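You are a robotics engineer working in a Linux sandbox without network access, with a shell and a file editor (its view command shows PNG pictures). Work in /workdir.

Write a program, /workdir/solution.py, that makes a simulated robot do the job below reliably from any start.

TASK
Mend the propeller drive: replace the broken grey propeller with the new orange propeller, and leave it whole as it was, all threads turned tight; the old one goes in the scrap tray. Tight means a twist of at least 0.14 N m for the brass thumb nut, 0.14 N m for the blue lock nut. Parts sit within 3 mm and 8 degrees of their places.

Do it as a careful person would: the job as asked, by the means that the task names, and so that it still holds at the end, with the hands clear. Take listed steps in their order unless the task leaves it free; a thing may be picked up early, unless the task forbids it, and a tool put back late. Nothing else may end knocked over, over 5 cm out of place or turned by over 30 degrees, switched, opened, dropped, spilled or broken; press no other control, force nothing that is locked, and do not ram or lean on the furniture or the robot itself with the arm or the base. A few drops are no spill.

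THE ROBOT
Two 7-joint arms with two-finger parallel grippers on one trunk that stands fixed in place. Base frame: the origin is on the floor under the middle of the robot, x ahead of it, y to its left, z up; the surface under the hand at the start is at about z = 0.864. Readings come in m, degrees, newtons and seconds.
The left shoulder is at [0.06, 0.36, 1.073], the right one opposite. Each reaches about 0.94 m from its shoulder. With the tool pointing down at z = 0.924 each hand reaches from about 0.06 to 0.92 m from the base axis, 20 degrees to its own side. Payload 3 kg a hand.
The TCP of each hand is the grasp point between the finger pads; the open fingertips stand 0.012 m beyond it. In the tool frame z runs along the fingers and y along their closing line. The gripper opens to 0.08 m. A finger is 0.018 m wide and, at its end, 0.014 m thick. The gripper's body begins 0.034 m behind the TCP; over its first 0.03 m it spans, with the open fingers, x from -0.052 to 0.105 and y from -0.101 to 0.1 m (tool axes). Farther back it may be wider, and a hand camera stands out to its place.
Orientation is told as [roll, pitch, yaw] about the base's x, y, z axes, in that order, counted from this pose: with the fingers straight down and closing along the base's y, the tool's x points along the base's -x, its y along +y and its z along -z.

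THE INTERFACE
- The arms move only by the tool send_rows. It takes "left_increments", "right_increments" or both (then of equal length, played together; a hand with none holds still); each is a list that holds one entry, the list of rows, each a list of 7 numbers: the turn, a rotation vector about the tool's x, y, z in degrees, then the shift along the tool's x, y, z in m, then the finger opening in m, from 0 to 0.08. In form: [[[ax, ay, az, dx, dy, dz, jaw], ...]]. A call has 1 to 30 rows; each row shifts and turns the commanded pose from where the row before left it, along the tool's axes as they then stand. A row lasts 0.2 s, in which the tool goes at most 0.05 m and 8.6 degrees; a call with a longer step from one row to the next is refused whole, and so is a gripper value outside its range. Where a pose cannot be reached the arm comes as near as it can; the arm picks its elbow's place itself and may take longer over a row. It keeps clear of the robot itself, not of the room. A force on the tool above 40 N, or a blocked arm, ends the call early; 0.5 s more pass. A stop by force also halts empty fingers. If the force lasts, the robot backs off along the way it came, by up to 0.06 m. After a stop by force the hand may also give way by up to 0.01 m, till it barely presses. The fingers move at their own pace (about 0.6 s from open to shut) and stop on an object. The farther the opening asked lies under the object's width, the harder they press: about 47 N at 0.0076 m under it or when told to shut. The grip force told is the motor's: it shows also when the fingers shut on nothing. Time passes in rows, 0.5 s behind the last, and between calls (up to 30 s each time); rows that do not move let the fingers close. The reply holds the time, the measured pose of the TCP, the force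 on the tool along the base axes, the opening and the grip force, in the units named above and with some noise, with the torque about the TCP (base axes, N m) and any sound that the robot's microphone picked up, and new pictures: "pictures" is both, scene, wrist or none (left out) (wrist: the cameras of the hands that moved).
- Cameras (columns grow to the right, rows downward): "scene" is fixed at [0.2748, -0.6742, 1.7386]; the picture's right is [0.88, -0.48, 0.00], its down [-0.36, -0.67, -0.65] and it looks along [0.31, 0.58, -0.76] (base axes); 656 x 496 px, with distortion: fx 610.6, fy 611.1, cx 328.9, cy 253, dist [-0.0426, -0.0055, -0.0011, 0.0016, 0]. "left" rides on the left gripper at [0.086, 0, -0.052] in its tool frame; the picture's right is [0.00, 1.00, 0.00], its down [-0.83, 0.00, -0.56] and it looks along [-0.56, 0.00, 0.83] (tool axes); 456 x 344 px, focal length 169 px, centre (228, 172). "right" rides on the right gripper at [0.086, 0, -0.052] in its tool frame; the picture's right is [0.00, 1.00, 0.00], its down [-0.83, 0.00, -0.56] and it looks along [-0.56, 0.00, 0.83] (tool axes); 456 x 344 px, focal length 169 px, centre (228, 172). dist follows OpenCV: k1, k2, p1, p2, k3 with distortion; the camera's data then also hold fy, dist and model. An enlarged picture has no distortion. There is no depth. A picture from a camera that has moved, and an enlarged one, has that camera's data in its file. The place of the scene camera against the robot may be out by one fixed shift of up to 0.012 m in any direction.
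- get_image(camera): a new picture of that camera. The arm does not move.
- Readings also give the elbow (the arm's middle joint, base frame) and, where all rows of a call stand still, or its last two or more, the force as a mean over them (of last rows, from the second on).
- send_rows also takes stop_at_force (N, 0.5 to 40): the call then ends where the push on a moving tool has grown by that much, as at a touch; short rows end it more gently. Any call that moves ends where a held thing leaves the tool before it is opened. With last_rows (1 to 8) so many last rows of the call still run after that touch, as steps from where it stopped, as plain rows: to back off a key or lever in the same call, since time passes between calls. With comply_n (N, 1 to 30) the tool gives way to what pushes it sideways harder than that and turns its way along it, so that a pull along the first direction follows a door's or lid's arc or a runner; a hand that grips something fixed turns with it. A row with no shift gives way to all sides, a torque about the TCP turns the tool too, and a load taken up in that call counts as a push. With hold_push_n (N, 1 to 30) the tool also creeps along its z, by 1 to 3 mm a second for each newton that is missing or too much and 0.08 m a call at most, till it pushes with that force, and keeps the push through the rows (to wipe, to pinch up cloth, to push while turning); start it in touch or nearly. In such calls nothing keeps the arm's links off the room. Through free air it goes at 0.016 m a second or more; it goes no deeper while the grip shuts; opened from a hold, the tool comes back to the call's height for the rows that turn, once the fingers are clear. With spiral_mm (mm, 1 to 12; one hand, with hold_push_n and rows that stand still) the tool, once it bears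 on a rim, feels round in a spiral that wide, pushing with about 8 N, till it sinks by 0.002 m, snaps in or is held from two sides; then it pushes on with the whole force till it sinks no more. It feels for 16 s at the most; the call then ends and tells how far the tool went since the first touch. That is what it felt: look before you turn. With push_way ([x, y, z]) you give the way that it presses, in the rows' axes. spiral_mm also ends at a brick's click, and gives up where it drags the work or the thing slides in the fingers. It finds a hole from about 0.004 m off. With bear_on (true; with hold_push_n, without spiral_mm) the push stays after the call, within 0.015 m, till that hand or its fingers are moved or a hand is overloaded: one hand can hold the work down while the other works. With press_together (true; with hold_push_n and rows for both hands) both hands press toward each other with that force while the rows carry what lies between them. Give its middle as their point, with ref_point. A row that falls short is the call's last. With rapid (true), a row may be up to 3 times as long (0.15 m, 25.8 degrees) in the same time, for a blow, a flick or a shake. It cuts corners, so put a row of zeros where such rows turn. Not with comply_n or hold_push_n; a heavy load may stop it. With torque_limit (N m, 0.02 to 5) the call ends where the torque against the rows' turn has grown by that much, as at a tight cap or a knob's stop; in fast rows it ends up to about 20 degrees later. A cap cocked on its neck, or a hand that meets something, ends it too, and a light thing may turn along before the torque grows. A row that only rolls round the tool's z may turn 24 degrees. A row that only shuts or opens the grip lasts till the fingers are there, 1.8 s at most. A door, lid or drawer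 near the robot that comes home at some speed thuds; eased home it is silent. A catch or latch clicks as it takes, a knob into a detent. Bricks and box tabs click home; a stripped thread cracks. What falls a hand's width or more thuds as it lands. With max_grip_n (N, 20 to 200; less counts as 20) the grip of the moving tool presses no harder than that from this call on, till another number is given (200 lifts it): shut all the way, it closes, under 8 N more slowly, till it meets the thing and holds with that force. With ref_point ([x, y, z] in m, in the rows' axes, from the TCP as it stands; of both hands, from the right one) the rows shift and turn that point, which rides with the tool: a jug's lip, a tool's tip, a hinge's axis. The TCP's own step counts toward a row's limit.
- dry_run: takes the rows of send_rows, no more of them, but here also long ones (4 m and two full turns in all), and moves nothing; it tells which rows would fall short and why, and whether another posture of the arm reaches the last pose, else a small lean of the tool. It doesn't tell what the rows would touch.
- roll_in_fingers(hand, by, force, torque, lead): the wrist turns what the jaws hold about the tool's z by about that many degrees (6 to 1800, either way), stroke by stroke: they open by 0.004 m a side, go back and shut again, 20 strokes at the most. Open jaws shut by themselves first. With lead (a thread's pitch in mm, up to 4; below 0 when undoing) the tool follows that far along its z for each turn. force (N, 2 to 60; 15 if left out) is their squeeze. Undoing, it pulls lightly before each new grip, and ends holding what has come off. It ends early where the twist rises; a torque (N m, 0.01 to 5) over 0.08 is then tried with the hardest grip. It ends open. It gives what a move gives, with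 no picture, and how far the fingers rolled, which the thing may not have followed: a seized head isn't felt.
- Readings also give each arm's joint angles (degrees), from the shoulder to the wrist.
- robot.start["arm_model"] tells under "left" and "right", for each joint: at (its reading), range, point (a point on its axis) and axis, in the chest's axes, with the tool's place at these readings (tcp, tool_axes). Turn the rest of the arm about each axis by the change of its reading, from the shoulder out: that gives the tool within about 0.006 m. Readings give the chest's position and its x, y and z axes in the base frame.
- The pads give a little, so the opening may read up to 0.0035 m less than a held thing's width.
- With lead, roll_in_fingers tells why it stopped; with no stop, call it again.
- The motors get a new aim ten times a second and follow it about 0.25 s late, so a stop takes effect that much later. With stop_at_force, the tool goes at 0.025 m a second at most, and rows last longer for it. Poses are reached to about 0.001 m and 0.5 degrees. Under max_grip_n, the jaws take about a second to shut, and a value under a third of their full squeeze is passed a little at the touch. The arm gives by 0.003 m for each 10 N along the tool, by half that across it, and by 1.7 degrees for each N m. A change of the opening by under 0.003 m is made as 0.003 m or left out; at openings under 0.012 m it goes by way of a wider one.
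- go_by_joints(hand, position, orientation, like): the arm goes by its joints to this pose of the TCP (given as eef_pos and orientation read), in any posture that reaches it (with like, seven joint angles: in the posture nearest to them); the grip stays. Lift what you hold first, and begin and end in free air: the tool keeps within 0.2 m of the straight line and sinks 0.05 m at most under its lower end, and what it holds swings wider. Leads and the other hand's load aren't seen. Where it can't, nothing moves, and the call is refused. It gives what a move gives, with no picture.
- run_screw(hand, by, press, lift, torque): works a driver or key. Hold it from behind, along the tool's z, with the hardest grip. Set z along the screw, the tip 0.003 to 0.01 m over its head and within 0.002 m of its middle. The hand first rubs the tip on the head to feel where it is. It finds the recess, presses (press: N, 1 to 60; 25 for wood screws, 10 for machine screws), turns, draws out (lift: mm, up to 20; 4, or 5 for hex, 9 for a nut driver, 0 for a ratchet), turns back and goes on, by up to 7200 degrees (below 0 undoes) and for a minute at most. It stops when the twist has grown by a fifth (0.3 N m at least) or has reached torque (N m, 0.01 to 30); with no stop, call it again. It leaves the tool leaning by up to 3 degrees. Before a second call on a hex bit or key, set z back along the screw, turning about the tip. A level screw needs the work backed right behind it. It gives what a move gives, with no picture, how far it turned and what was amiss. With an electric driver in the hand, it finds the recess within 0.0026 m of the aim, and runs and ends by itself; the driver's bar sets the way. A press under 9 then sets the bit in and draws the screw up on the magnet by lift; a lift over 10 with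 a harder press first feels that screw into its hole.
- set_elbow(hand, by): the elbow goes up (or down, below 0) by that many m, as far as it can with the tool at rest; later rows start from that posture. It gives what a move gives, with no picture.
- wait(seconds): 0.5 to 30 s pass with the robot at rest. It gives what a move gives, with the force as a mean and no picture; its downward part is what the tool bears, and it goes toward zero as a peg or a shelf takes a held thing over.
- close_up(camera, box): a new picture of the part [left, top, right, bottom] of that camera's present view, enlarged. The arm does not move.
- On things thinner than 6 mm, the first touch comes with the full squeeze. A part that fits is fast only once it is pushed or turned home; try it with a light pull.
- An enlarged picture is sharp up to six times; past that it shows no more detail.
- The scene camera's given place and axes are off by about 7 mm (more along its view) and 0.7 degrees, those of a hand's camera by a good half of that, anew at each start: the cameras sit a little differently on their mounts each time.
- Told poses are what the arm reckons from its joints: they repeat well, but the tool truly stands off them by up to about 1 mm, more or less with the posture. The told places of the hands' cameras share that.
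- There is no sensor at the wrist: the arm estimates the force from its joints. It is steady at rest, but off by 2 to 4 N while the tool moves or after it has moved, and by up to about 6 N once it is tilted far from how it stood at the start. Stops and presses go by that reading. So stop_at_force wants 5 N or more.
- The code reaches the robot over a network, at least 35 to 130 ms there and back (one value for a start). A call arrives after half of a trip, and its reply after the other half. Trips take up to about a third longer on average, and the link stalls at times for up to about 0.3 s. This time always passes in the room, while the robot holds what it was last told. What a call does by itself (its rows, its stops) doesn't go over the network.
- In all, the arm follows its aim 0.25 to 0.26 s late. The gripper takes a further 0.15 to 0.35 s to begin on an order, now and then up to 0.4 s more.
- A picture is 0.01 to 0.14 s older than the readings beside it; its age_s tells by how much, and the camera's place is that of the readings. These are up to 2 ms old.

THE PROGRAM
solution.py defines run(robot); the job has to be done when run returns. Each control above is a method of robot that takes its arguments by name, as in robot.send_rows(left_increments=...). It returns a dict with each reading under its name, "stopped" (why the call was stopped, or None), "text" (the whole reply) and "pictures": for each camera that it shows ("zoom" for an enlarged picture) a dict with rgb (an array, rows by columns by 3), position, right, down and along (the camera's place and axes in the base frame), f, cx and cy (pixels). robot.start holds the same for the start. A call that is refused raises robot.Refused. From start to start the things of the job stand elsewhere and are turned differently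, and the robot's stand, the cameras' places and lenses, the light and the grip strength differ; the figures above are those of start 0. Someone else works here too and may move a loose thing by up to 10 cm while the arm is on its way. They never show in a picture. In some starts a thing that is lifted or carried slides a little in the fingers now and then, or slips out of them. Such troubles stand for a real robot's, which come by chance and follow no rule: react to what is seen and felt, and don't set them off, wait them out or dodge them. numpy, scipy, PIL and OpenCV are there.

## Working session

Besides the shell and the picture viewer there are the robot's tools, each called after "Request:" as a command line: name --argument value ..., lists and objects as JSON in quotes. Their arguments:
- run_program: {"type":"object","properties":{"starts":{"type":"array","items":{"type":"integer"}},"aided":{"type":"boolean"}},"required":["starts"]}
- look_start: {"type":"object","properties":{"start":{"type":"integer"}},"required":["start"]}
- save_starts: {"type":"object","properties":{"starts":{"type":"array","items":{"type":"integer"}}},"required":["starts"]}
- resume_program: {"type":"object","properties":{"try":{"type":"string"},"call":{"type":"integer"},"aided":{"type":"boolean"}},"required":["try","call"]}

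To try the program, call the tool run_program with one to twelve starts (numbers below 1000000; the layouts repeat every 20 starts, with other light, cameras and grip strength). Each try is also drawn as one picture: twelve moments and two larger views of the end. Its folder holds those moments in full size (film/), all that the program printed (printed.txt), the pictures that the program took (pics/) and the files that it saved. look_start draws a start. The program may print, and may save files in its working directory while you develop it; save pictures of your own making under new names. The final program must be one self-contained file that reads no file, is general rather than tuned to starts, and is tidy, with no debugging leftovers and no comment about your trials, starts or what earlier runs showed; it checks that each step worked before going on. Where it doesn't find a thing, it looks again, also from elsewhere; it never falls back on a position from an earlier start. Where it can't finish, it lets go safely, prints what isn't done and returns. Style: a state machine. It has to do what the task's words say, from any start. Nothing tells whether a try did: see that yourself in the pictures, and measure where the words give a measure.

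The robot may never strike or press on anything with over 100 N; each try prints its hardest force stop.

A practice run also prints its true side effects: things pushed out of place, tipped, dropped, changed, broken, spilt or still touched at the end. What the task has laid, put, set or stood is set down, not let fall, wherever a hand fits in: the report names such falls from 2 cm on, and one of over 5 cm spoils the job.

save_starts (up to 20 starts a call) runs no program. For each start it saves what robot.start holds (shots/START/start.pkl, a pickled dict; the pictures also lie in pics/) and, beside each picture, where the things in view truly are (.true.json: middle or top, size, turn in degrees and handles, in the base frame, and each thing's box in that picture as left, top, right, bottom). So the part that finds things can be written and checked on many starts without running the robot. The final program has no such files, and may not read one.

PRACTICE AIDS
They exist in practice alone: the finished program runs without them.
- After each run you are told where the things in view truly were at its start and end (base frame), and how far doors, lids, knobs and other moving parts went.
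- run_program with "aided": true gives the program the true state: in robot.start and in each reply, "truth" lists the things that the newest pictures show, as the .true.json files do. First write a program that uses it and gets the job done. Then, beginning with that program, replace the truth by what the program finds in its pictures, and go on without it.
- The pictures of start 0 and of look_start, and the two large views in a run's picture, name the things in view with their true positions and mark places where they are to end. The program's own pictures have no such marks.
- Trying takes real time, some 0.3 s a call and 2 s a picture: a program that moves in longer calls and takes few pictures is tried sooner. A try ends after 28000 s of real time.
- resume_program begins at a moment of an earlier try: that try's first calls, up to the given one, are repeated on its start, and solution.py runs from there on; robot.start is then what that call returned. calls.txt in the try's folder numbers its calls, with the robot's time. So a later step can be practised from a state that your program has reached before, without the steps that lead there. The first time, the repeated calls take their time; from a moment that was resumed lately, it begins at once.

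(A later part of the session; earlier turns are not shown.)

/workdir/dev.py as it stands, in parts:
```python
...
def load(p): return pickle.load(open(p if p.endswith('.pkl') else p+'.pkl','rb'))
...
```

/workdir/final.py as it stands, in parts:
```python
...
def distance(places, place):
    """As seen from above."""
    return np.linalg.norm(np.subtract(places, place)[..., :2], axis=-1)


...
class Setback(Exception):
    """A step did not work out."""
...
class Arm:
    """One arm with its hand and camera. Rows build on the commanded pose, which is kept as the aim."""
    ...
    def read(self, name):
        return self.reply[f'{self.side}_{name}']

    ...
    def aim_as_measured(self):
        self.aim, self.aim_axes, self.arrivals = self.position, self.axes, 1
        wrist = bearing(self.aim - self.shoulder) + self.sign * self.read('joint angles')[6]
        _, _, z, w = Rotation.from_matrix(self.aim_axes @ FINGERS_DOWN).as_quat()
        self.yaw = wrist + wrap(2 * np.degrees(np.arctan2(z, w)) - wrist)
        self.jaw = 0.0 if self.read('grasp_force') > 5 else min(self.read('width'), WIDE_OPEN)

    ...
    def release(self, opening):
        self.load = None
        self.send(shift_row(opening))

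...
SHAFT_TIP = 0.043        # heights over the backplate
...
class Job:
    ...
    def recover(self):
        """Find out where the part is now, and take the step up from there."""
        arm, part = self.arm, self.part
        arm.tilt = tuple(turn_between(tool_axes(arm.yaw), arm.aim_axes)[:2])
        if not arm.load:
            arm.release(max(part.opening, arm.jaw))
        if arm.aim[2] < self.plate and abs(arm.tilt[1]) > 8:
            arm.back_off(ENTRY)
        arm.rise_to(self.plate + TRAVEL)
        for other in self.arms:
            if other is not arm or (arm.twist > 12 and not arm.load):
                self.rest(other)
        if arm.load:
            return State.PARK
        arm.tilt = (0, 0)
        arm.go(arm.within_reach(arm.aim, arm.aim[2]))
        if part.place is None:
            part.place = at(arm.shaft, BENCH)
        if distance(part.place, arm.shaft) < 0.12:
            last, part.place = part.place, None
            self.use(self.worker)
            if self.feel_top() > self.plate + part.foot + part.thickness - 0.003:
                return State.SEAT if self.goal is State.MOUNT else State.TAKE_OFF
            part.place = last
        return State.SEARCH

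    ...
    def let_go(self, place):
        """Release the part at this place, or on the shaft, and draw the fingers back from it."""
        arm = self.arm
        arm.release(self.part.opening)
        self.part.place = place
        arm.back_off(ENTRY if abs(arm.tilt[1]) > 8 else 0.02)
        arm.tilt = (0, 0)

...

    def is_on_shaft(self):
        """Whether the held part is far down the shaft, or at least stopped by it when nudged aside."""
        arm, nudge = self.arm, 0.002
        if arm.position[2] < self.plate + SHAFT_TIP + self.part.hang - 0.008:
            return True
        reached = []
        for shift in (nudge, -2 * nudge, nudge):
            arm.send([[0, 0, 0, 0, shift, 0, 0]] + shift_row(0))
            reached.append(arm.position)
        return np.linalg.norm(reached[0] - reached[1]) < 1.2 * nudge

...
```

```bash
cd /workdir && cat src/b_arm.py
```

```text
# ---------------------------------------------------------------------------------------- moving

FINGERS_DOWN = np.diag([-1.0, 1.0, -1.0])
FINGERTIPS = 0.012     # how far they stand beyond the TCP
PALM = 0.034           # how far it lies behind the TCP
WRIST = 0.21           # how far it lies behind the TCP
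WRIST_OFFSET = 0.088   # of the forearm's end from the hand's axis
FOREARM = 0.068        # its radius
REACH = 0.795          # from the shoulder to the wrist
WIDE_OPEN = 0.08
WRIST_TURN = 150       # each way from the middle of its range
STROKE = 288           # the turn that the wrist gives a nut in one grip


class Setback(Exception):
    """A step did not work out."""


class OutOfReach(Setback):
    """The arm did not get to where it was sent."""


def tool_axes(yaw, tilt=(0, 0)):
    """Fingers down and turned by yaw, then tilted about the tool's x and y."""
    return (Rotation.from_euler('z', yaw, degrees=True).as_matrix() @ FINGERS_DOWN
            @ Rotation.from_rotvec([*tilt, 0], degrees=True).as_matrix())


def hand_boxes(opening):
    """Fingers, body and camera as pairs of opposite corners in the tool's axes."""
    finger = opening / 2 + 0.02
    return np.array([[(-0.009, -finger, -PALM), (0.009, finger, FINGERTIPS)],
                     [(-0.052, -0.101, -0.25), (0.052, 0.101, -PALM)],
                     [(0, -0.05, -0.1), (0.108, 0.05, -PALM)]])


def turn_between(axes, other):
    return Rotation.from_matrix(axes.T @ other).as_rotvec(degrees=True)


def shift_row(jaw, advance=0.0):
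    return [[0, 0, 0, 0, 0, advance, jaw]]


def roll_rows(jaw, turn, advance=0.0, step=24):
    """Rows that roll the tool clockwise, as seen from above, while it goes down by advance."""
    count = max(1, int(np.ceil(abs(turn) / step - 1e-9)))
    return [[0, 0, turn / count, 0, 0, advance / count, jaw]] * count


class Arm:
    """One arm with its hand and camera. Rows build on the commanded pose, which is kept as the aim."""

    def __init__(self, robot, side):
        self.robot, self.side, self.reply = robot, side, robot.start
        self.sign = 1 if side == 'left' else -1
        self.shoulder = np.add(robot.start['chest position'], robot.start['arm_model'][side]['point'][0])
        self.load = None      # the part in the fingers
        self.lost_under = 0   # an opening that tells that it is gone
        self.shaft = None     # where this arm reckons the drive's shaft to stand
        self.tilt = (0, 0)    # that the next moves give the hand
        self.aim_as_measured()
        lens = robot.start['pictures'][side]
        self.lens_place = self.axes.T @ (lens['position'] - self.position)
        self.lens_axes = np.array([lens['right'], lens['down'], lens['along']]) @ self.axes
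        self.lens_size, self.focal = np.array(lens['rgb'].shape[1::-1]), lens['f']
        self.lens_shift = np.zeros(3)   # how far the camera truly is from its told place, in tool axes

    def read(self, name):
        return self.reply[f'{self.side}_{name}']

    @property
    def position(self):
        return np.array(self.read('eef_pos'))

    @property
    def axes(self):
        return Rotation.from_euler('xyz', self.read('orientation'), degrees=True).as_matrix() @ FINGERS_DOWN

    @property
    def twist(self):
        """How far the elbow has strayed to a side, as the forearm's roll tells with the fingers down."""
        return abs(self.read('joint angles')[4])

    def middle_yaw(self, place):
        """The yaw at which the wrist is in the middle of its range when the hand is at this place."""
        return bearing(place - self.shoulder) - 45 * self.sign

    def yaws_along(self, angle, place, period=180):
        """The yaws in the wrist's range that repeat this angle with this period, the handiest first."""
        middle = self.middle_yaw(place)
        yaws = middle + wrap(angle + np.arange(0, 360, period) - middle)
        return sorted(yaws[abs(yaws - middle) < WRIST_TURN], key=lambda yaw: abs(yaw - middle + 20 * self.sign))

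    def yaw_along(self, angle, place):
        return self.yaws_along(angle, place)[0]

    def yaw_near(self, angle, place):
        middle = self.middle_yaw(place)
        return middle + np.clip(wrap(angle - middle), -WRIST_TURN, WRIST_TURN)

    def within_reach(self, place, height):
        """The point at this height, as near to the place as the arm gets."""
        to_wrist = -WRIST * tool_axes(self.yaw, self.tilt)[:, 2]
        stretch = at(place, height) + to_wrist - self.shoulder
        share = min(1, np.sqrt(REACH ** 2 - stretch[2] ** 2) / distance(stretch, 0))
        return at(self.shoulder + share * stretch - to_wrist, height)

    def wrist_joint(self, position, fingers):
        """Where the forearm ends when the hand is at this position and its fingers point this way."""
        wrist = position - WRIST * fingers
        inward = np.cross(fingers, np.cross(self.shoulder - wrist, fingers))
        return wrist + WRIST_OFFSET * inward / np.linalg.norm(inward)

    def aim_as_measured(self):
        self.aim, self.aim_axes, self.arrivals = self.position, self.axes, 1
        wrist = bearing(self.aim - self.shoulder) + self.sign * self.read('joint angles')[6]
        _, _, z, w = Rotation.from_matrix(self.aim_axes @ FINGERS_DOWN).as_quat()
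        self.yaw = wrist + wrap(2 * np.degrees(np.arctan2(z, w)) - wrist)
        self.jaw = 0.0 if self.read('grasp_force') > 5 else min(self.read('width'), WIDE_OPEN)

    def send(self, rows, **options):
        """Play rows; tells whether a touch that was asked for ended them."""
        rows, start = np.array(rows, float), self.aim
        rows[:, :6] = np.diff(rows[:, :6].cumsum(0).round(4), axis=0, prepend=0)   # as fine as the robot takes them
        self.reply = self.robot.send_rows(**{self.side + '_increments': [rows.tolist()]}, **options)
        for row in rows:
            self.aim = self.aim + self.aim_axes @ row[3:6]
            self.yaw += self.aim_axes[2] @ row[:3]
            self.aim_axes = self.aim_axes @ Rotation.from_rotvec(row[:3], degrees=True).as_matrix()
        self.jaw = rows[-1, 6]
        stopped = self.reply['stopped'] or ''
        touched, fell_short = 'as much as was asked' in stopped, 'out of reach' in self.reply['text']
        miss = np.linalg.norm(self.position - self.aim) + 0.001 * np.linalg.norm(turn_between(self.axes, self.aim_axes))
        if touched:
            way = self.aim - start
            self.aim = start + way * ((self.position - start) @ way) / max(way @ way, 1e-12)
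        elif stopped or fell_short or 'hold_push_n' in options:
            self.aim_as_measured()
        if self.load and ('left the tool' in stopped or self.read('width') < self.lost_under):
            lost, self.load = self.load, None
            lost.place = at(self.position, BENCH)
            raise Setback(f'the {lost.name} slipped out of the fingers')
        if stopped and not touched and 'spiral_mm' not in options:
            raise Setback(f'the {self.side} arm was stopped: {stopped}')
        if fell_short and not touched and miss > 0.005:
            raise OutOfReach(f'the {self.side} arm does not reach its aim')
        return touched

    def go(self, position, yaw=None, jaw=None, step=0.048, via=(), **options):
        """Move in straight lines; tells whether a touch that was asked for ended the move."""
        yaw = self.yaw if yaw is None else yaw
        jaw = self.jaw if jaw is None else jaw
        tilt = turn_between(tool_axes(self.yaw), self.aim_axes)[:2]
        if abs(yaw - self.yaw) > 20 and np.linalg.norm(tilt) < 8:
            self.turn_to(yaw, jaw)
            tilt = turn_between(tool_axes(self.yaw), self.aim_axes)[:2]
        turning_rows = (abs(yaw - self.yaw) + np.linalg.norm(self.tilt - tilt)) / 7.5
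        path = [self.aim]
        for stop in (*via, position):
            count = max(np.linalg.norm(stop - path[-1]) / step, turning_rows if stop is position else 0)
            path.extend(np.linspace(path[-1], stop, int(count) + 2)[1:])
        angles = np.linspace([self.yaw, *tilt], [yaw, *self.tilt], len(path))
        axes = [self.aim_axes] + [tool_axes(row[0], row[1:]) for row in angles[1:]]
        rows = [[*turn_between(axes[i], axes[i + 1]), *axes[i].T @ (path[i + 1] - path[i]), jaw]
                for i in range(len(path) - 1)]
        for first in range(0, len(rows), 30):
            if self.send(rows[first:first + 30], **options):
                return True
        self.yaw = yaw
        return False

    def turn_to(self, yaw, jaw=None):
        self.send(roll_rows(self.jaw if jaw is None else jaw, self.yaw - yaw))

    def arrive(self, position, yaw=None, jaw=None, **options):
        """Move through free air; the pose that is reached refines the reckoning of the aim."""
        self.go(position, yaw, jaw, **options)
        miss = self.position - self.aim
        if np.linalg.norm(miss) > 0.006:
            self.aim_as_measured()
            raise OutOfReach(f'the {self.side} arm stays short of its aim')
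        self.arrivals += 1
        share = max(1 / self.arrivals, 0.15)
        self.aim = self.aim + share * miss
        twist = share * turn_between(self.aim_axes, self.axes)
        self.aim_axes = self.aim_axes @ Rotation.from_rotvec(twist, degrees=True).as_matrix()

    def untwist(self, position):
        """Go by the joints to this position, with the fingers down and the elbow upright."""
        self.reply = self.robot.go_by_joints(hand=self.side, position=position.tolist(), orientation=[0, 0, 0],
                                             like=self.robot.start['arm_model'][self.side]['at'])
        self.aim_as_measured()

    def rise_to(self, height):
        if self.aim[2] < height - 0.005:
            self.go(self.within_reach(self.aim, height), step=0.01 if self.load else 0.03)

    def travel(self, place, height, yaw=None, jaw=None):
        """Go up to this height if need be, then over to the place."""
        self.rise_to(height)
        self.arrive(at(place, height), yaw, jaw)

    def back_off(self, length, step=0.01):
        self.go(self.aim - length * self.aim_axes[:, 2], step=step)

    def feel(self, target, step=0.002, force=5):
        """Move gently; tells whether the hand met something. A touch counts once it repeats."""
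        left_at_touch = np.inf
        while True:
            stopped = self.go(target, step=step, stop_at_force=force)
            left = np.linalg.norm(target - self.position)
            if left > left_at_touch - 0.001:
                return True
            if not stopped:
                return False
            left_at_touch = left

    def feel_down(self, lowest, **options):
        return self.feel(at(self.aim, lowest), **options)

    def squeeze(self, force):
        self.send(shift_row(0), max_grip_n=force)
        return self.read('width')

    def grip(self, part, anyhow=False, force=200):
        """Take the part; tells whether the fingers have it squarely, which they must unless anyhow."""
        width = self.squeeze(force)
        squarely = part.widths[0] < width < part.widths[1]
        if not squarely and not (anyhow and width > 0.002):
            self.release(part.opening)
            raise Setback(f'the fingers missed the {part.name}')
        self.load, self.lost_under = part, width / 2 if squarely else 0.001
        return squarely

    def release(self, opening):
        self.load = None
        self.send(shift_row(opening))

    def look(self, point=None, radius=None):
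        """A view from the hand's camera, enlarged to this radius about a point if that is given."""
        if point is None:
            picture = self.robot.get_image(camera=self.side)['pictures'][self.side]
        else:
            local = self.lens_axes @ (self.axes.T @ (point - self.position) - self.lens_place)
            half = self.lens_size * np.clip(radius * self.focal / local[2] / self.lens_size[1], 1 / 12, 1 / 2)
            middle = np.clip(self.lens_size / 2 + self.focal * local[:2] / local[2], half, self.lens_size - half)
            box = [int(round(edge)) for edge in (*(middle - half), *(middle + half))]
            picture = self.robot.close_up(camera=self.side, box=box)['pictures']['zoom']
        return View(picture, self.axes @ self.lens_shift)
```

```bash
cd /workdir && cat > solution.py <<'EOF'
def run(robot):
    print(robot.start['text'])
    for t in robot.start.get('truth', []):
        print(t)
    rows = [[0, 0, 0, 0, 0, 0, 0]]
    for i in range(3):
        r = robot.send_rows(left_increments=[[[0, 0, 0, 0, 0, 0, 0]]])
        print({k: r[k] for k in ('left_eef_pos', 'left_orientation', 'left_contact_force', 'left_wrist_torque', 'left_width', 'left_grasp_force', 'stopped')})
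    r = robot.get_image(camera='left')
    for t in r.get('truth', []):
        print(t)
    r = robot.close_up(camera='left', box=[150, 120, 306, 240])
    for i in range(11):
        r = robot.send_rows(left_increments=[[[0, 0, 24, 0, 0, 0.00008, 0]]])
        print({k: r[k] for k in ('left_eef_pos', 'left_orientation', 'left_contact_force', 'left_wrist_torque', 'left_width', 'left_grasp_force', 'stopped')})
    r = robot.get_image(camera='left')
    for t in r.get('truth', []):
        print(t)
EOF
```

```text
(no output)
```

Request:
resume_program --try "042_start68" --call 458 --aided true

```text
start 68: the program ran to its end; ended at 763 s after 17 calls; force stops 0; side effects: lock nut is still touched; picture: runs/044_start68/film.png
truly, at the start (base frame, m): new orange propeller middle [0.63, -0.28, 0.89], turned -90.0 degrees; spinner cone middle [0.675, 0.02, 1.013], turned -90.0 degrees; broken grey propeller middle [0.675, 0.038, 0.982], turned -90.0 degrees; scrap tray top [0.645, 0.36, 0.868], turned -90.0 degrees; scrap tray middle [0.645, 0.36, 0.875], turned -90.0 degrees
truly, at the end (base frame, m): new orange propeller middle [0.675, 0.02, 0.982], turned -90.0 degrees; propeller washer middle [0.674, 0.02, 0.991], turned -90.0 degrees; brass thumb nut middle [0.675, 0.02, 0.999], turned 50.0 degrees; blue lock nut middle [0.675, 0.02, 1.01], turned 50.0 degrees; spinner cone middle [0.664, 0.661, 0.901], turned -90.0 degrees; broken grey propeller middle [0.646, 0.376, 0.874], turned -90.0 degrees; scrap tray top [0.645, 0.36, 0.868], turned -90.0 degrees; upper right workbench drawer middle [0.732, -0.119, 0.72], slid to 0.0 (shut 0.0, open 0.3); propeller leaflet middle [0.813, -0.3, 0.997], turned -89.0 degrees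; scrap tray middle [0.645, 0.36, 0.875], turned -90.0 degrees; lower right workbench drawer middle [0.732, -0.119, 0.626], slid to 0.0 (shut 0.0, open 0.3); balsa sheet middle [0.966, 0.32, 0.872], turned -88.0 degrees
truly, parts that move: upper right workbench drawer slides from 0 (shut) to 300 (open) mm: 0 at the start, 0 to 0 on the way, 0 at the end; lower right workbench drawer slides from 0 (shut) to 300 (open) mm: 0 at the start, 0 to 0 on the way, 0 at the end; upper left workbench drawer slides from 0 (shut) to 300 (open) mm: 0 at the start, 0 to 0 on the way, 0 at the end; lower left workbench drawer slides from 0 (shut) to 300 (open) mm: 0 at the start, 0 to 0 on the way, 0 at the end; vice jaw slides from 0 (shut) to 80 (open) mm: 0 at the start, 0 to 0 on the way, 0 at the end; vice handle turns from 0 (shut) to 7200 (open) degrees: 0 at the start, 0 to 0 on the way, 0 at the end
asp_force': 44.6, 'stopped': None}
{'left_eef_pos': [0.6754, 0.0201, 1.019], 'left_orientation': [0.1, 0.0, -145.6], 'left_contact_force': [1.5, 0.3, -0.4], 'left_wrist_torque': [-0.04, -0.19, 0.14], 'left_width': 0.0225, 'left_grasp_force': 45.2, 'stopped': None}
{'left_eef_pos': [0.6751, 0.0199, 1.0191], 'left_orientation': [0.0, 0.0, -170.0], 'left_contact_force': [-1.7, 0.0, 0.6], 'left_wrist_torque': [0.09, -0.12, 0.04], 'left_width': 0.0225, 'left_grasp_force': 45.2, 'stopped': None}
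{'left_eef_pos': [0.6754, 0.0198, 1.0189], 'left_orientation': [0.0, 0.2, 166.5], 'left_contact_force': [0.4, 0.5, 2.6], 'left_wrist_torque': [-0.06, -0.08, 0.11], 'left_width': 0.023, 'left_grasp_force': 45.1, 'stopped': None}
{'name': 'new orange propeller', 'centre': [0.675, 0.02, 0.982], 'size': [0.254, 0.029, 0.012], 'yaw': -90.0, 'tilt': 0, 'foot_top_z': [0.976, 0.988]}
{'name': 'propeller washer', 'centre': [0.674, 0.02, 0.991], 'size': [0.027, 0.027, 0.005], 'yaw': -90.0, 'tilt': 0, 'foot_top_z': [0.988, 0.993]}
{'name': 'brass thumb nut', 'centre': [0.675, 0.02, 0.999], 'size': [0.027, 0.027, 0.011], 'yaw': 50.0, 'tilt': 0, 'foot_top_z': [0.993, 1.004]}
{'name': 'blue lock nut', 'centre': [0.675, 0.02, 1.01], 'size': [0.024, 0.024, 0.011], 'yaw': 50.0, 'tilt': 0, 'foot_top_z': [1.004, 1.015]}
{'name': 'spinner cone', 'centre': [0.664, 0.661, 0.901], 'size': [0.058, 0.058, 0.074], 'yaw': -90.0, 'tilt': 0, 'foot_top_z': [0.864, 0.938]}
{'name': 'broken grey propeller', 'centre': [0.646, 0.376, 0.874], 'size': [0.217, 0.029, 0.012], 'yaw': -90.0, 'tilt': 0, 'foot_top_z': [0.868, 0.88]}
{'name': 'scrap tray', 'top': [0.645, 0.36, 0.868], 'size': [0.28, 0.09], 'yaw': -90.0}
{'name': 'upper right workbench drawer', 'centre': [0.732, -0.119, 0.72], 'handles': [[0.55, -0.113, 0.729]], 'moves': 'slides', 'axis': [-1.0, 0.0, 0.0], 'now': 0.0, 'shut_open': [0.0, 0.3]}
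{'name': 'propeller leaflet', 'centre': [0.813, -0.3, 0.997], 'size': [0.42, 0.193, 0.265], 'yaw': -89.0, 'tilt': 0, 'foot_top_z': [0.864, 1.129]}
{'name': 'scrap tray', 'centre': [0.645, 0.36, 0.875], 'size': [0.29, 0.1, 0.022], 'yaw': -90.0, 'tilt': 0, 'foot_top_z': [0.864, 0.886]}
{'name': 'lower right workbench drawer', 'centre': [0.732, -0.119, 0.626], 'handles': [[0.55, -0.113, 0.635]], 'moves': 'slides', 'axis': [-1.0, 0.0, 0.0], 'now': 0.0, 'shut_open': [0.0, 0.3]}
{'name': 'balsa sheet', 'centre': [0.966, 0.32, 0.872], 'size': [0.61, 0.1, 0.003], 'yaw': -88.0, 'tilt': 0, 'foot_top_z': [0.87, 0.874]}
```

```bash
cd /workdir && cut -c1-330 runs/044_start68/printed.txt | grep -v "^{'name"
```

```text
t: 752.2
left_eef_pos: [0.6751, 0.02, 1.0194]
left_orientation: [0.1, -0.1, 70.1]
left_contact_force: [-1.5, -0.3, -1.1]
left_mean force: [-1.08, -0.35, -0.79]
left_wrist_torque: [0.18, -0.04, -0.08]
left_width: 0.0228
left_grasp_force: 45.4
left_joint angles: [35.6, 30.4, -8.5, 83.4, 4.6, 66.6, 96.5]
left_elbow: [0.2539, 0.2361, 1.3039]
right_eef_pos: [0.5, -0.34, 1.2242]
right_orientation: [-0.2, -0.1, 0.2]
right_contact_force: [0.1, -0.1, 1.7]
right_mean force: [0.13, -0.06, 1.64]
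right_wrist_torque: [-0.13, 0.11, 0.11]
right_width: 0.0435
right_grasp_force: 0.0
right_joint angles: [-8.3, -21.8, 9.0, 118.7, 3.1, 82.8, -0.5]
right_elbow: [0.0199, -0.3409, 1.3971]
left joints allow a turn about the tool's z of: [320.0, -30.0]
chest position: [-0.0001, 0.0002, 1.0729]
chest axes: [[1.0, 0.0, 0.0], [0.0, 1.0, 0.0], [0.0, 0.0, 1.0]]
{'left_eef_pos': [0.6751, 0.02, 1.0194], 'left_orientation': [0.1, -0.1, 70.1], 'left_contact_force': [-1.6, -0.2, -1.1], 'left_wrist_torque': [0.17, -0.04, -0.08], 'left_width': 0.0228, 'left_grasp_force': 45.0, 'stopped': None}
{'left_eef_pos': [0.6751, 0.02, 1.0194], 'left_orientation': [0.1, -0.1, 70.1], 'left_contact_force': [-1.7, -0.3, -1.1], 'left_wrist_torque': [0.19, -0.03, -0.08], 'left_width': 0.0228, 'left_grasp_force': 44.5, 'stopped': None}
{'left_eef_pos': [0.6751, 0.02, 1.0194], 'left_orientation': [0.1, -0.1, 70.1], 'left_contact_force': [-1.7, -0.2, -1.1], 'left_wrist_torque': [0.17, -0.05, -0.09], 'left_width': 0.0228, 'left_grasp_force': 45.1, 'stopped': None}
{'left_eef_pos': [0.6751, 0.02, 1.0193], 'left_orientation': [0.0, -0.1, 45.8], 'left_contact_force': [-0.6, 1.1, -1.1], 'left_wrist_torque': [-0.11, -0.15, -0.08], 'left_width': 0.0228, 'left_grasp_force': 45.4, 'stopped': None}
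{'left_eef_pos': [0.6752, 0.02, 1.0192], 'left_orientation': [0.0, -0.1, 22.1], 'left_contact_force': [0.7, -1.0, -0.7], 'left_wrist_torque': [0.04, -0.07, -0.09], 'left_width': 0.0228, 'left_grasp_force': 45.0, 'stopped': None}
{'left_eef_pos': [0.6752, 0.0199, 1.0191], 'left_orientation': [0.1, -0.1, -1.9], 'left_contact_force': [-0.2, -1.0, -1.7], 'left_wrist_torque': [0.07, -0.11, -0.05], 'left_width': 0.0228, 'left_grasp_force': 45.0, 'stopped': None}
{'left_eef_pos': [0.6752, 0.0198, 1.0191], 'left_orientation': [0.1, -0.1, -25.9], 'left_contact_force': [-0.1, -0.1, 0.8], 'left_wrist_torque': [0.13, -0.11, -0.03], 'left_width': 0.0228, 'left_grasp_force': 44.3, 'stopped': None}
{'left_eef_pos': [0.6752, 0.0198, 1.019], 'left_orientation': [0.0, -0.1, -49.8], 'left_contact_force': [-0.3, 0.2, -1.3], 'left_wrist_torque': [0.03, -0.06, -0.08], 'left_width': 0.0228, 'left_grasp_force': 44.8, 'stopped': None}
{'left_eef_pos': [0.6751, 0.0196, 1.0189], 'left_orientation': [0.0, 0.0, -73.7], 'left_contact_force': [0.1, 0.9, -0.1], 'left_wrist_torque': [-0.08, -0.04, -0.14], 'left_width': 0.0225, 'left_grasp_force': 44.8, 'stopped': None}
{'left_eef_pos': [0.675, 0.0197, 1.0189], 'left_orientation': [0.0, 0.0, -97.2], 'left_contact_force': [0.2, -0.2, -0.8], 'left_wrist_torque': [0.06, 0.06, 0.35], 'left_width': 0.023, 'left_grasp_force': 44.3, 'stopped': None}
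{'left_eef_pos': [0.675, 0.0198, 1.019], 'left_orientation': [0.0, 0.2, -121.2], 'left_contact_force': [-1.3, -0.9, -1.1], 'left_wrist_torque': [0.14, -0.25, 0.27], 'left_width': 0.0225, 'left_grasp_force': 44.6, 'stopped': None}
{'left_eef_pos': [0.6754, 0.0201, 1.019], 'left_orientation': [0.1, 0.0, -145.6], 'left_contact_force': [1.5, 0.3, -0.4], 'left_wrist_torque': [-0.04, -0.19, 0.14], 'left_width': 0.0225, 'left_grasp_force': 45.2, 'stopped': None}
{'left_eef_pos': [0.6751, 0.0199, 1.0191], 'left_orientation': [0.0, 0.0, -170.0], 'left_contact_force': [-1.7, 0.0, 0.6], 'left_wrist_torque': [0.09, -0.12, 0.04], 'left_width': 0.0225, 'left_grasp_force': 45.2, 'stopped': None}
{'left_eef_pos': [0.6754, 0.0198, 1.0189], 'left_orientation': [0.0, 0.2, 166.5], 'left_contact_force': [0.4, 0.5, 2.6], 'left_wrist_torque': [-0.06, -0.08, 0.11], 'left_width': 0.023, 'left_grasp_force': 45.1, 'stopped': None}
```

```bash
cd /workdir && grep -l torque_limit -r old *.py tmp/*.py runs/*/solution.py 2>/dev/null | head -20; grep -h -i "torque against\|the torque" runs/0[0-2]*/printed.txt | cut -c1-260 | sort | uniq -c | sort -rn | head -20; cat build.sh; grep -l "40 N" runs/*/printed.txt | wc -l; grep -h "40 N" runs/0[2-4]*/printed.txt | cut -c1-120 | sort | uniq -c | sort -rn | head -20
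```

```text
runs/008_start14/solution.py
      1 stopped: the twist at the wrist rose to the torque asked for
      1      ['stopped in row 5 (left hand): the torque grew by the amount asked; the commanded pose is now the measured one']
      1      ['fingers rolled: 42.0', 'strokes: 2', 'stopped: the twist at the wrist rose to the torque asked for']
      1      ['fingers rolled: 18.0', 'strokes: 2', 'stopped: the twist at the wrist rose to the torque asked for']
      1      ['fingers rolled: 1.0', 'strokes: 2', 'stopped: the twist at the wrist rose to the torque asked for']
#!/bin/bash
cd /workdir
cat src/a_vision.py src/b_arm.py src/c_job.py > final.py
if [ "$1" = final ]; then cp final.py solution.py; else cat final.py src/z_dev.py $2 > solution.py; fi
python3 -m py_compile solution.py && wc -l solution.py
10
      4 PICK_UP: the left arm was stopped: stopped in row 1 (left hand): the force on the tool passed its limit at 40 N (the rea
      1 SEAT: the left arm was stopped: stopped in row 11 (left hand): the force on the tool passed its limit at 40 N (the readi
      1 RECOVER: the left arm was stopped: stopped in row 4 (left hand): the force on the tool passed its limit at 40 N (the rea
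      1 RECOVER: the left arm was stopped: stopped in row 1 (left hand): the force on the tool passed its limit at 40 N (the rea
      1 PICK_UP: the right arm was stopped: stopped in row 3 (right hand): the force on the tool passed its limit at 40 N (the r
      1 PICK_UP: the right arm was stopped: stopped in row 2 (right hand): the force on the tool passed its limit at 40 N (the r
      1 PARK: the right arm was stopped: stopped in row 8 (right hand): the force on the tool passed its limit at 40 N (the read
      1 PARK: the left arm was stopped: stopped in row 11 (left hand): the force on the tool passed its limit at 40 N (the readi
```

```bash
cd /workdir && grep -n -B8 -A8 torque_limit runs/008_start14/solution.py | head -60; grep -n -i -B12 -A12 "torque grew" runs/008_start14/printed.txt | cut -c1-240 | head -70
```

```text
108-        tr(robot, L, 'blue')
109-    x.rows(L, [[0, 0, 0, 0, 0, -0.001, 0]] * 4); x.show(L, 'pull')
110-    tr(robot, L, 'blue')
111-    x.rows(L, [[0, 0, 0, 0, 0, 0.001, 0]] * 3); x.show(L, 'back')
112-    for i in range(9):
113-        x.grip(L, 0.034)
114-        x.spin(L, -288)
115-        x.grip(L, 0.0)
116:        x.spin(L, 288, lead=0.00125, torque_limit=0.3)
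117-        tr(robot, L, 'blue')
118-        if x.last['stopped']: break
16-pull t 296.1 l [0.675, 0.0199, 1.0262] [-0.2, 0.2, 152.2] F [-0.3, -1.2, -4.6] T -0.02 w 0.0226 g 35.8 J7 -166.6
17-      TRUE blue lock nut [0.675, 0.02, 1.017] yaw 17.0 tilt 0 [1.011, 1.022]
18-back t 297.3 l [0.675, 0.0199, 1.0261] [-0.2, 0.3, 152.2] F [-1.0, -0.3, 1.5] T -0.06 w 0.0226 g 36.1 J7 -166.6
19-grip t 298.4 l [0.6749, 0.0202, 1.0252] [-0.2, 0.2, 152.2] F [0.3, 0.0, -0.2] T 0.15 w 0.0336 g 0.0 J7 -166.6
20-spin t 301.5 l [0.6752, 0.0203, 1.0252] [-0.1, 0.2, 80.3] F [-0.1, 0.9, 0.1] T 0.09 w 0.0336 g 0.0 J7 107.4
21-grip t 302.6 l [0.6751, 0.0204, 1.0253] [-0.1, 0.2, 80.3] F [-1.3, 1.0, 0.3] T 0.07 w 0.0229 g 37.3 J7 107.4
22-spin t 305.6 l [0.675, 0.0201, 1.0239] [-0.2, 0.2, 152.0] F [0.3, 0.3, -0.5] T -0.25 w 0.0229 g 36.6 J7 -166.8
23-      TRUE blue lock nut [0.675, 0.02, 1.016] yaw 89.0 tilt 0 [1.01, 1.021]
24-grip t 306.8 l [0.675, 0.02, 1.0239] [-0.2, 0.2, 152.0] F [0.3, 0.3, -0.5] T -0.22 w 0.0339 g 0.1 J7 -166.8
25-spin t 309.8 l [0.6757, 0.0204, 1.0234] [-0.1, 0.2, 80.8] F [-1.8, 2.0, 0.1] T -0.12 w 0.0339 g 0.0 J7 107.7
26-grip t 310.9 l [0.675, 0.0199, 1.0243] [0.0, 0.1, 80.0] F [-1.5, 1.4, 0.0] T -0.26 w 0.0226 g 36.8 J7 107.0
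27-spin t 313.2 l [0.6749, 0.02, 1.0239] [0.3, 0.0, -8.9] F [0.1, 0.9, 0.9] T -0.08 w 0.0226 g 37.3 J7 22.3
28:     ['stopped in row 5 (left hand): the torque grew by the amount asked; the commanded pose is now the measured one']
29-      TRUE blue lock nut [0.675, 0.02, 1.015] yaw 0.0 tilt 0 [1.01, 1.021]
```

```bash
cd /workdir && cp -r src old/src_v7_copy && python3 - <<'EOF'
p='src/c_job.py'
s=open(p).read()
old="""        if not arm.load:
            arm.release(max(part.opening, arm.jaw))
        if arm.aim[2] < self.plate and abs(arm.tilt[1]) > 8:
"""
new="""        if not arm.load:
            arm.release(max(part.opening, arm.jaw))
        elif part in self.nuts and self.is_far_down_shaft():   # where its thread may hold it
            self.let_go(None)
        if arm.aim[2] < self.plate and abs(arm.tilt[1]) > 8:
"""
assert s.count(old)==1
s=s.replace(old,new)
old="""    def is_on_shaft(self):
        \"\"\"Whether the held part is far down the shaft, or at least stopped by it when nudged aside.\"\"\"
        arm, nudge = self.arm, 0.002
        if arm.position[2] < self.plate + SHAFT_TIP + self.part.hang - 0.008:
            return True
"""
new="""    def is_far_down_shaft(self):
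        position, lowest_off = self.arm.position, self.plate + SHAFT_TIP + self.part.hang - 0.008
        return distance(position, self.arm.shaft) < 0.012 and position[2] < lowest_off

    def is_on_shaft(self):
        \"\"\"Whether the held part is far down the shaft, or at least stopped by it when nudged aside.\"\"\"
        arm, nudge = self.arm, 0.002
        if self.is_far_down_shaft():
            return True
"""
assert s.count(old)==1
s=s.replace(old,new)
open(p,'w').write(s)
EOF
./build.sh final && cat > tmp/z_stop.py <<'EOF'


# dev: injected stops while a nut is turned
import inspect
_send = Arm.send
_count = {}
def _faulty(self, rows, **options):
    result = _send(self, rows, **options)
    caller = inspect.stack()[1].function
    if caller in ('unscrew', 'screw_down') and self.load:
        key = (caller, self.load.name)
        _count[key] = _count.get(key, 0) + 1
        if _count[key] == {'unscrew': 3, 'screw_down': 8 if 'blue' in key[1] else 4}[caller]:
            self.aim_as_measured()
            raise Setback(f'INJECTED stop in {key}')
    return result
Arm.send = _faulty
EOF
cat final.py tmp/z_stop.py > solution.py && python3 -m py_compile solution.py
```

```text
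1531 solution.py
```

Request:
run_program --starts '[68,73]' --aided true

```text
start 68: the program ran to its end; ended at 882 s after 541 calls; force stops 0; side effects: none; picture: runs/045_start68/film.png
truly, at the start (base frame, m): new orange propeller middle [0.63, -0.28, 0.89], turned -90.0 degrees; spinner cone middle [0.675, 0.02, 1.013], turned -90.0 degrees; broken grey propeller middle [0.675, 0.038, 0.982], turned -90.0 degrees; scrap tray top [0.645, 0.36, 0.868], turned -90.0 degrees; scrap tray middle [0.645, 0.36, 0.875], turned -90.0 degrees
truly, at the end (base frame, m): new orange propeller middle [0.675, 0.02, 0.982], turned -90.0 degrees; propeller washer middle [0.675, 0.019, 0.991], turned -90.0 degrees; brass thumb nut middle [0.675, 0.02, 0.999], turned 52.0 degrees; blue lock nut middle [0.675, 0.02, 1.01], turned 52.0 degrees; spinner cone middle [0.675, 0.02, 1.013], turned -88.0 degrees; broken grey propeller middle [0.646, 0.376, 0.874], turned -90.0 degrees; scrap tray top [0.645, 0.36, 0.868], turned -90.0 degrees; scrap tray middle [0.645, 0.36, 0.875], turned -90.0 degrees; propeller leaflet middle [0.813, -0.3, 0.997], turned -89.0 degrees
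truly, parts that move: upper right workbench drawer slides from 0 (shut) to 300 (open) mm: 0 at the start, 0 to 0 on the way, 0 at the end; lower right workbench drawer slides from 0 (shut) to 300 (open) mm: 0 at the start, 0 to 0 on the way, 0 at the end; vice jaw slides from 0 (shut) to 80 (open) mm: 0 at the start, 0 to 0 on the way, 0 at the end; upper left workbench drawer slides from 0 (shut) to 300 (open) mm: 0 at the start, 0 to 0 on the way, 0 at the end; lower left workbench drawer slides from 0 (shut) to 300 (open) mm: 0 at the start, 0 to 0 on the way, 0 at the end; vice handle turns from 0 (shut) to 7200 (open) degrees: 0 at the start, 0 to 0 on the way, 0 at the end
TAKE_OFF: INJECTED stop in ('unscrew', 'blue lock nut')
PARK: the blue lock nut slipped out of the fingers
TAKE_OFF: INJECTED stop in ('unscrew', 'brass thumb nut')
SEAT: INJECTED stop in ('screw_down', 'brass thumb nut')
SEAT: INJECTED stop in ('screw_down', 'blue lock nut')
The propeller is replaced.

start 73: the program ran to its end; ended at 904 s after 545 calls; force stops 0; side effects: none; picture: runs/045_start73/film.png
truly, at the start (base frame, m): new orange propeller middle [0.63, -0.28, 0.89], turned -90.0 degrees; spinner cone middle [0.675, 0.02, 1.013], turned -90.0 degrees; broken grey propeller middle [0.675, 0.039, 0.982], turned -90.0 degrees; scrap tray top [0.645, 0.36, 0.868], turned -90.0 degrees
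truly, at the end (base frame, m): new orange propeller middle [0.675, 0.02, 0.982], turned -90.0 degrees; propeller washer middle [0.675, 0.02, 0.991], turned -90.0 degrees; brass thumb nut middle [0.675, 0.02, 0.999], turned 49.0 degrees; blue lock nut middle [0.675, 0.02, 1.01], turned 52.0 degrees; spinner cone middle [0.675, 0.02, 1.013], turned -89.0 degrees; broken grey propeller middle [0.644, 0.377, 0.874], turned -90.0 degrees; scrap tray top [0.645, 0.36, 0.868], turned -90.0 degrees; scrap tray middle [0.645, 0.36, 0.875], turned -90.0 degrees; propeller leaflet middle [0.806, -0.35, 0.997], turned -95.0 degrees
truly, parts that move: upper right workbench drawer slides from 0 (shut) to 300 (open) mm: 0 at the start, 0 to 0 on the way, 0 at the end; lower right workbench drawer slides from 0 (shut) to 300 (open) mm: 0 at the start, 0 to 0 on the way, 0 at the end; vice jaw slides from 0 (shut) to 80 (open) mm: 0 at the start, 0 to 0 on the way, 0 at the end; upper left workbench drawer slides from 0 (shut) to 300 (open) mm: 0 at the start, 0 to 0 on the way, 0 at the end; lower left workbench drawer slides from 0 (shut) to 300 (open) mm: 0 at the start, 0 to 0 on the way, 0 at the end; vice handle turns from 0 (shut) to 7200 (open) degrees: 0 at the start, 0 to 0 on the way, 0 at the end
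TAKE_OFF: INJECTED stop in ('unscrew', 'blue lock nut')
TAKE_OFF: INJECTED stop in ('unscrew', 'brass thumb nut')
SEAT: INJECTED stop in ('screw_down', 'brass thumb nut')
SEAT: INJECTED stop in ('screw_down', 'blue lock nut')
The propeller is replaced.
```

```bash
cd /workdir && cat > solution.py <<'EOF'
def nuts(robot):
    r = robot.get_image(camera='left')
    for t in r.get('truth', []):
        if 'nut' in t['name']:
            print(t)
def run(robot):
    print(robot.start['text'][-400:])
    nuts(robot)
    r = robot.send_rows(left_increments=[[[0, 0, 0, 0, 0, 0, 0]]], max_grip_n=200)
    for i in range(6):
        r = robot.send_rows(left_increments=[[[0, 0, 4, 0, 0, 0, 0]]])
        print({k: r[k] for k in ('left_orientation', 'left_wrist_torque', 'left_width', 'left_grasp_force', 'stopped')})
        nuts(robot)
EOF
```

```text
(no output)
```

Request:
resume_program --try "042_start73" --call 440 --aided true

```text
start 73: the program ran to its end; ended at 771 s after 14 calls; force stops 0; side effects: lock nut is still touched; picture: runs/046_start73/film.png
truly, at the start (base frame, m): new orange propeller middle [0.63, -0.28, 0.89], turned -90.0 degrees; spinner cone middle [0.675, 0.02, 1.013], turned -90.0 degrees; broken grey propeller middle [0.675, 0.039, 0.982], turned -90.0 degrees; scrap tray top [0.645, 0.36, 0.868], turned -90.0 degrees
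truly, at the end (base frame, m): new orange propeller middle [0.675, 0.02, 0.982], turned -90.0 degrees; propeller washer middle [0.676, 0.02, 0.991], turned -90.0 degrees; brass thumb nut middle [0.675, 0.02, 0.999], turned 50.0 degrees; blue lock nut middle [0.675, 0.02, 1.01], turned -20.0 degrees; broken grey propeller middle [0.644, 0.382, 0.874], turned -90.0 degrees; scrap tray top [0.645, 0.36, 0.868], turned -90.0 degrees; upper right workbench drawer middle [0.732, -0.118, 0.72], slid to 0.0 (shut 0.0, open 0.3); scrap tray middle [0.645, 0.36, 0.875], turned -90.0 degrees; propeller leaflet middle [0.806, -0.35, 0.997], turned -95.0 degrees; lower right workbench drawer middle [0.732, -0.118, 0.626], slid to 0.0 (shut 0.0, open 0.3); balsa sheet middle [0.966, 0.32, 0.872], turned -88.0 degrees
truly, parts that move: upper right workbench drawer slides from 0 (shut) to 300 (open) mm: 0 at the start, 0 to 0 on the way, 0 at the end; lower right workbench drawer slides from 0 (shut) to 300 (open) mm: 0 at the start, 0 to 0 on the way, 0 at the end; vice jaw slides from 0 (shut) to 80 (open) mm: 0 at the start, 0 to 0 on the way, 0 at the end; upper left workbench drawer slides from 0 (shut) to 300 (open) mm: 0 at the start, 0 to 0 on the way, 0 at the end; lower left workbench drawer slides from 0 (shut) to 300 (open) mm: 0 at the start, 0 to 0 on the way, 0 at the end; vice handle turns from 0 (shut) to 7200 (open) degrees: 0 at the start, 0 to 0 on the way, 0 at the end
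: 44.0, 'stopped': None}
{'name': 'brass thumb nut', 'centre': [0.675, 0.02, 0.999], 'size': [0.027, 0.027, 0.011], 'yaw': 50.0, 'tilt': 0, 'foot_top_z': [0.993, 1.004]}
{'name': 'blue lock nut', 'centre': [0.675, 0.02, 1.01], 'size': [0.024, 0.024, 0.011], 'yaw': -20.0, 'tilt': 0, 'foot_top_z': [1.004, 1.016]}
{'left_orientation': [-0.1, -0.1, -44.3], 'left_wrist_torque': [-0.03, -0.06, 0.23], 'left_width': 0.0229, 'left_grasp_force': 43.4, 'stopped': None}
{'name': 'brass thumb nut', 'centre': [0.675, 0.02, 0.999], 'size': [0.027, 0.027, 0.011], 'yaw': 50.0, 'tilt': 0, 'foot_top_z': [0.993, 1.004]}
{'name': 'blue lock nut', 'centre': [0.675, 0.02, 1.01], 'size': [0.024, 0.024, 0.011], 'yaw': -20.0, 'tilt': 0, 'foot_top_z': [1.004, 1.016]}
{'left_orientation': [-0.2, 0.0, -48.2], 'left_wrist_torque': [-0.09, -0.12, 0.06], 'left_width': 0.0229, 'left_grasp_force': 44.4, 'stopped': None}
{'name': 'brass thumb nut', 'centre': [0.675, 0.02, 0.999], 'size': [0.027, 0.027, 0.011], 'yaw': 50.0, 'tilt': 0, 'foot_top_z': [0.993, 1.004]}
{'name': 'blue lock nut', 'centre': [0.675, 0.02, 1.01], 'size': [0.024, 0.024, 0.011], 'yaw': -20.0, 'tilt': 0, 'foot_top_z': [1.004, 1.016]}
{'left_orientation': [-0.1, 0.0, -52.4], 'left_wrist_torque': [-0.06, -0.05, -0.03], 'left_width': 0.0229, 'left_grasp_force': 43.5, 'stopped': None}
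{'name': 'brass thumb nut', 'centre': [0.675, 0.02, 0.999], 'size': [0.027, 0.027, 0.011], 'yaw': 50.0, 'tilt': 0, 'foot_top_z': [0.993, 1.004]}
{'name': 'blue lock nut', 'centre': [0.675, 0.02, 1.01], 'size': [0.024, 0.024, 0.011], 'yaw': -20.0, 'tilt': 0, 'foot_top_z': [1.004, 1.016]}
{'left_orientation': [-0.1, 0.0, -56.6], 'left_wrist_torque': [-0.17, -0.09, -0.04], 'left_width': 0.0229, 'left_grasp_force': 43.6, 'stopped': None}
{'name': 'brass thumb nut', 'centre': [0.675, 0.02, 0.999], 'size': [0.027, 0.027, 0.011], 'yaw': 50.0, 'tilt': 0, 'foot_top_z': [0.993, 1.004]}
{'name': 'blue lock nut', 'centre': [0.675, 0.02, 1.01], 'size': [0.024, 0.024, 0.011], 'yaw': -20.0, 'tilt': 0, 'foot_top_z': [1.004, 1.015]}
{'left_orientation': [-0.1, 0.0, -60.9], 'left_wrist_torque': [-0.09, -0.31, 0.0], 'left_width': 0.0227, 'left_grasp_force': 43.7, 'stopped': None}
{'name': 'brass thumb nut', 'centre': [0.675, 0.02, 0.999], 'size': [0.027, 0.027, 0.011], 'yaw': 50.0, 'tilt': 0, 'foot_top_z': [0.993, 1.004]}
{'name': 'blue lock nut', 'centre': [0.675, 0.02, 1.01], 'size': [0.024, 0.024, 0.011], 'yaw': -20.0, 'tilt': 0, 'foot_top_z': [1.004, 1.016]}
```

```bash
cd /workdir && cut -c1-230 runs/046_start73/printed.txt
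```

```text
23, 0.75, -2.28]
right_wrist_torque: [-0.18, 0.16, -0.06]
right_width: 0.0436
right_grasp_force: 0.0
right_joint angles: [13.2, -21.7, -8.8, 118.5, -3.1, 82.9, 5.3]
right_elbow: [0.023, -0.382, 1.3969]
chest position: [0.0002, -0.0001, 1.0729]
chest axes: [[1.0, 0.0, 0.0], [0.0, 1.0, 0.0], [0.0, 0.0, 1.0]]
fingers rolled: 22.0
strokes: 2
stopped: the twist at the wrist rose to the torque asked for
{'name': 'brass thumb nut', 'centre': [0.675, 0.02, 0.999], 'size': [0.027, 0.027, 0.011], 'yaw': 50.0, 'tilt': 0, 'foot_top_z': [0.993, 1.004]}
{'name': 'blue lock nut', 'centre': [0.675, 0.02, 1.01], 'size': [0.024, 0.024, 0.011], 'yaw': -20.0, 'tilt': 0, 'foot_top_z': [1.004, 1.015]}
{'left_orientation': [-0.1, -0.1, -39.8], 'left_wrist_torque': [0.15, 0.08, 0.28], 'left_width': 0.0227, 'left_grasp_force': 44.0, 'stopped': None}
{'name': 'brass thumb nut', 'centre': [0.675, 0.02, 0.999], 'size': [0.027, 0.027, 0.011], 'yaw': 50.0, 'tilt': 0, 'foot_top_z': [0.993, 1.004]}
{'name': 'blue lock nut', 'centre': [0.675, 0.02, 1.01], 'size': [0.024, 0.024, 0.011], 'yaw': -20.0, 'tilt': 0, 'foot_top_z': [1.004, 1.016]}
{'left_orientation': [-0.1, -0.1, -44.3], 'left_wrist_torque': [-0.03, -0.06, 0.23], 'left_width': 0.0229, 'left_grasp_force': 43.4, 'stopped': None}
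{'name': 'brass thumb nut', 'centre': [0.675, 0.02, 0.999], 'size': [0.027, 0.027, 0.011], 'yaw': 50.0, 'tilt': 0, 'foot_top_z': [0.993, 1.004]}
{'name': 'blue lock nut', 'centre': [0.675, 0.02, 1.01], 'size': [0.024, 0.024, 0.011], 'yaw': -20.0, 'tilt': 0, 'foot_top_z': [1.004, 1.016]}
{'left_orientation': [-0.2, 0.0, -48.2], 'left_wrist_torque': [-0.09, -0.12, 0.06], 'left_width': 0.0229, 'left_grasp_force': 44.4, 'stopped': None}
{'name': 'brass thumb nut', 'centre': [0.675, 0.02, 0.999], 'size': [0.027, 0.027, 0.011], 'yaw': 50.0, 'tilt': 0, 'foot_top_z': [0.993, 1.004]}
{'name': 'blue lock nut', 'centre': [0.675, 0.02, 1.01], 'size': [0.024, 0.024, 0.011], 'yaw': -20.0, 'tilt': 0, 'foot_top_z': [1.004, 1.016]}
{'left_orientation': [-0.1, 0.0, -52.4], 'left_wrist_torque': [-0.06, -0.05, -0.03], 'left_width': 0.0229, 'left_grasp_force': 43.5, 'stopped': None}
{'name': 'brass thumb nut', 'centre': [0.675, 0.02, 0.999], 'size': [0.027, 0.027, 0.011], 'yaw': 50.0, 'tilt': 0, 'foot_top_z': [0.993, 1.004]}
{'name': 'blue lock nut', 'centre': [0.675, 0.02, 1.01], 'size': [0.024, 0.024, 0.011], 'yaw': -20.0, 'tilt': 0, 'foot_top_z': [1.004, 1.016]}
{'left_orientation': [-0.1, 0.0, -56.6], 'left_wrist_torque': [-0.17, -0.09, -0.04], 'left_width': 0.0229, 'left_grasp_force': 43.6, 'stopped': None}
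{'name': 'brass thumb nut', 'centre': [0.675, 0.02, 0.999], 'size': [0.027, 0.027, 0.011], 'yaw': 50.0, 'tilt': 0, 'foot_top_z': [0.993, 1.004]}
{'name': 'blue lock nut', 'centre': [0.675, 0.02, 1.01], 'size': [0.024, 0.024, 0.011], 'yaw': -20.0, 'tilt': 0, 'foot_top_z': [1.004, 1.015]}
{'left_orientation': [-0.1, 0.0, -60.9], 'left_wrist_torque': [-0.09, -0.31, 0.0], 'left_width': 0.0227, 'left_grasp_force': 43.7, 'stopped': None}
{'name': 'brass thumb nut', 'centre': [0.675, 0.02, 0.999], 'size': [0.027, 0.027, 0.011], 'yaw': 50.0, 'tilt': 0, 'foot_top_z': [0.993, 1.004]}
{'name': 'blue lock nut', 'centre': [0.675, 0.02, 1.01], 'size': [0.024, 0.024, 0.011], 'yaw': -20.0, 'tilt': 0, 'foot_top_z': [1.004, 1.016]}
```

```bash
cd /workdir && cat > solution.py <<'EOF'
def nut(robot):
    r = robot.get_image(camera='left')
    return [(t['yaw'], t['foot_top_z']) for t in r.get('truth', []) if 'blue' in t['name']]
def run(robot):
    r = robot.send_rows(left_increments=[[[0, 0, 0, 0, 0, 0, 0]]], max_grip_n=200)
    print('T0', r['left_wrist_torque'][2], r['left_eef_pos'], r['left_joint angles'][6])
    for turn in [-1] * 4 + [-2] * 5 + [-8] * 4 + [8] * 4 + [2] * 10:
        r = robot.send_rows(left_increments=[[[0, 0, turn, 0, 0, 0, 0]]])
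        print(turn, r['left_orientation'][2], 'T', r['left_wrist_torque'][2], 'z', r['left_eef_pos'][2], nut(robot))
EOF
```

```text
(no output)
```

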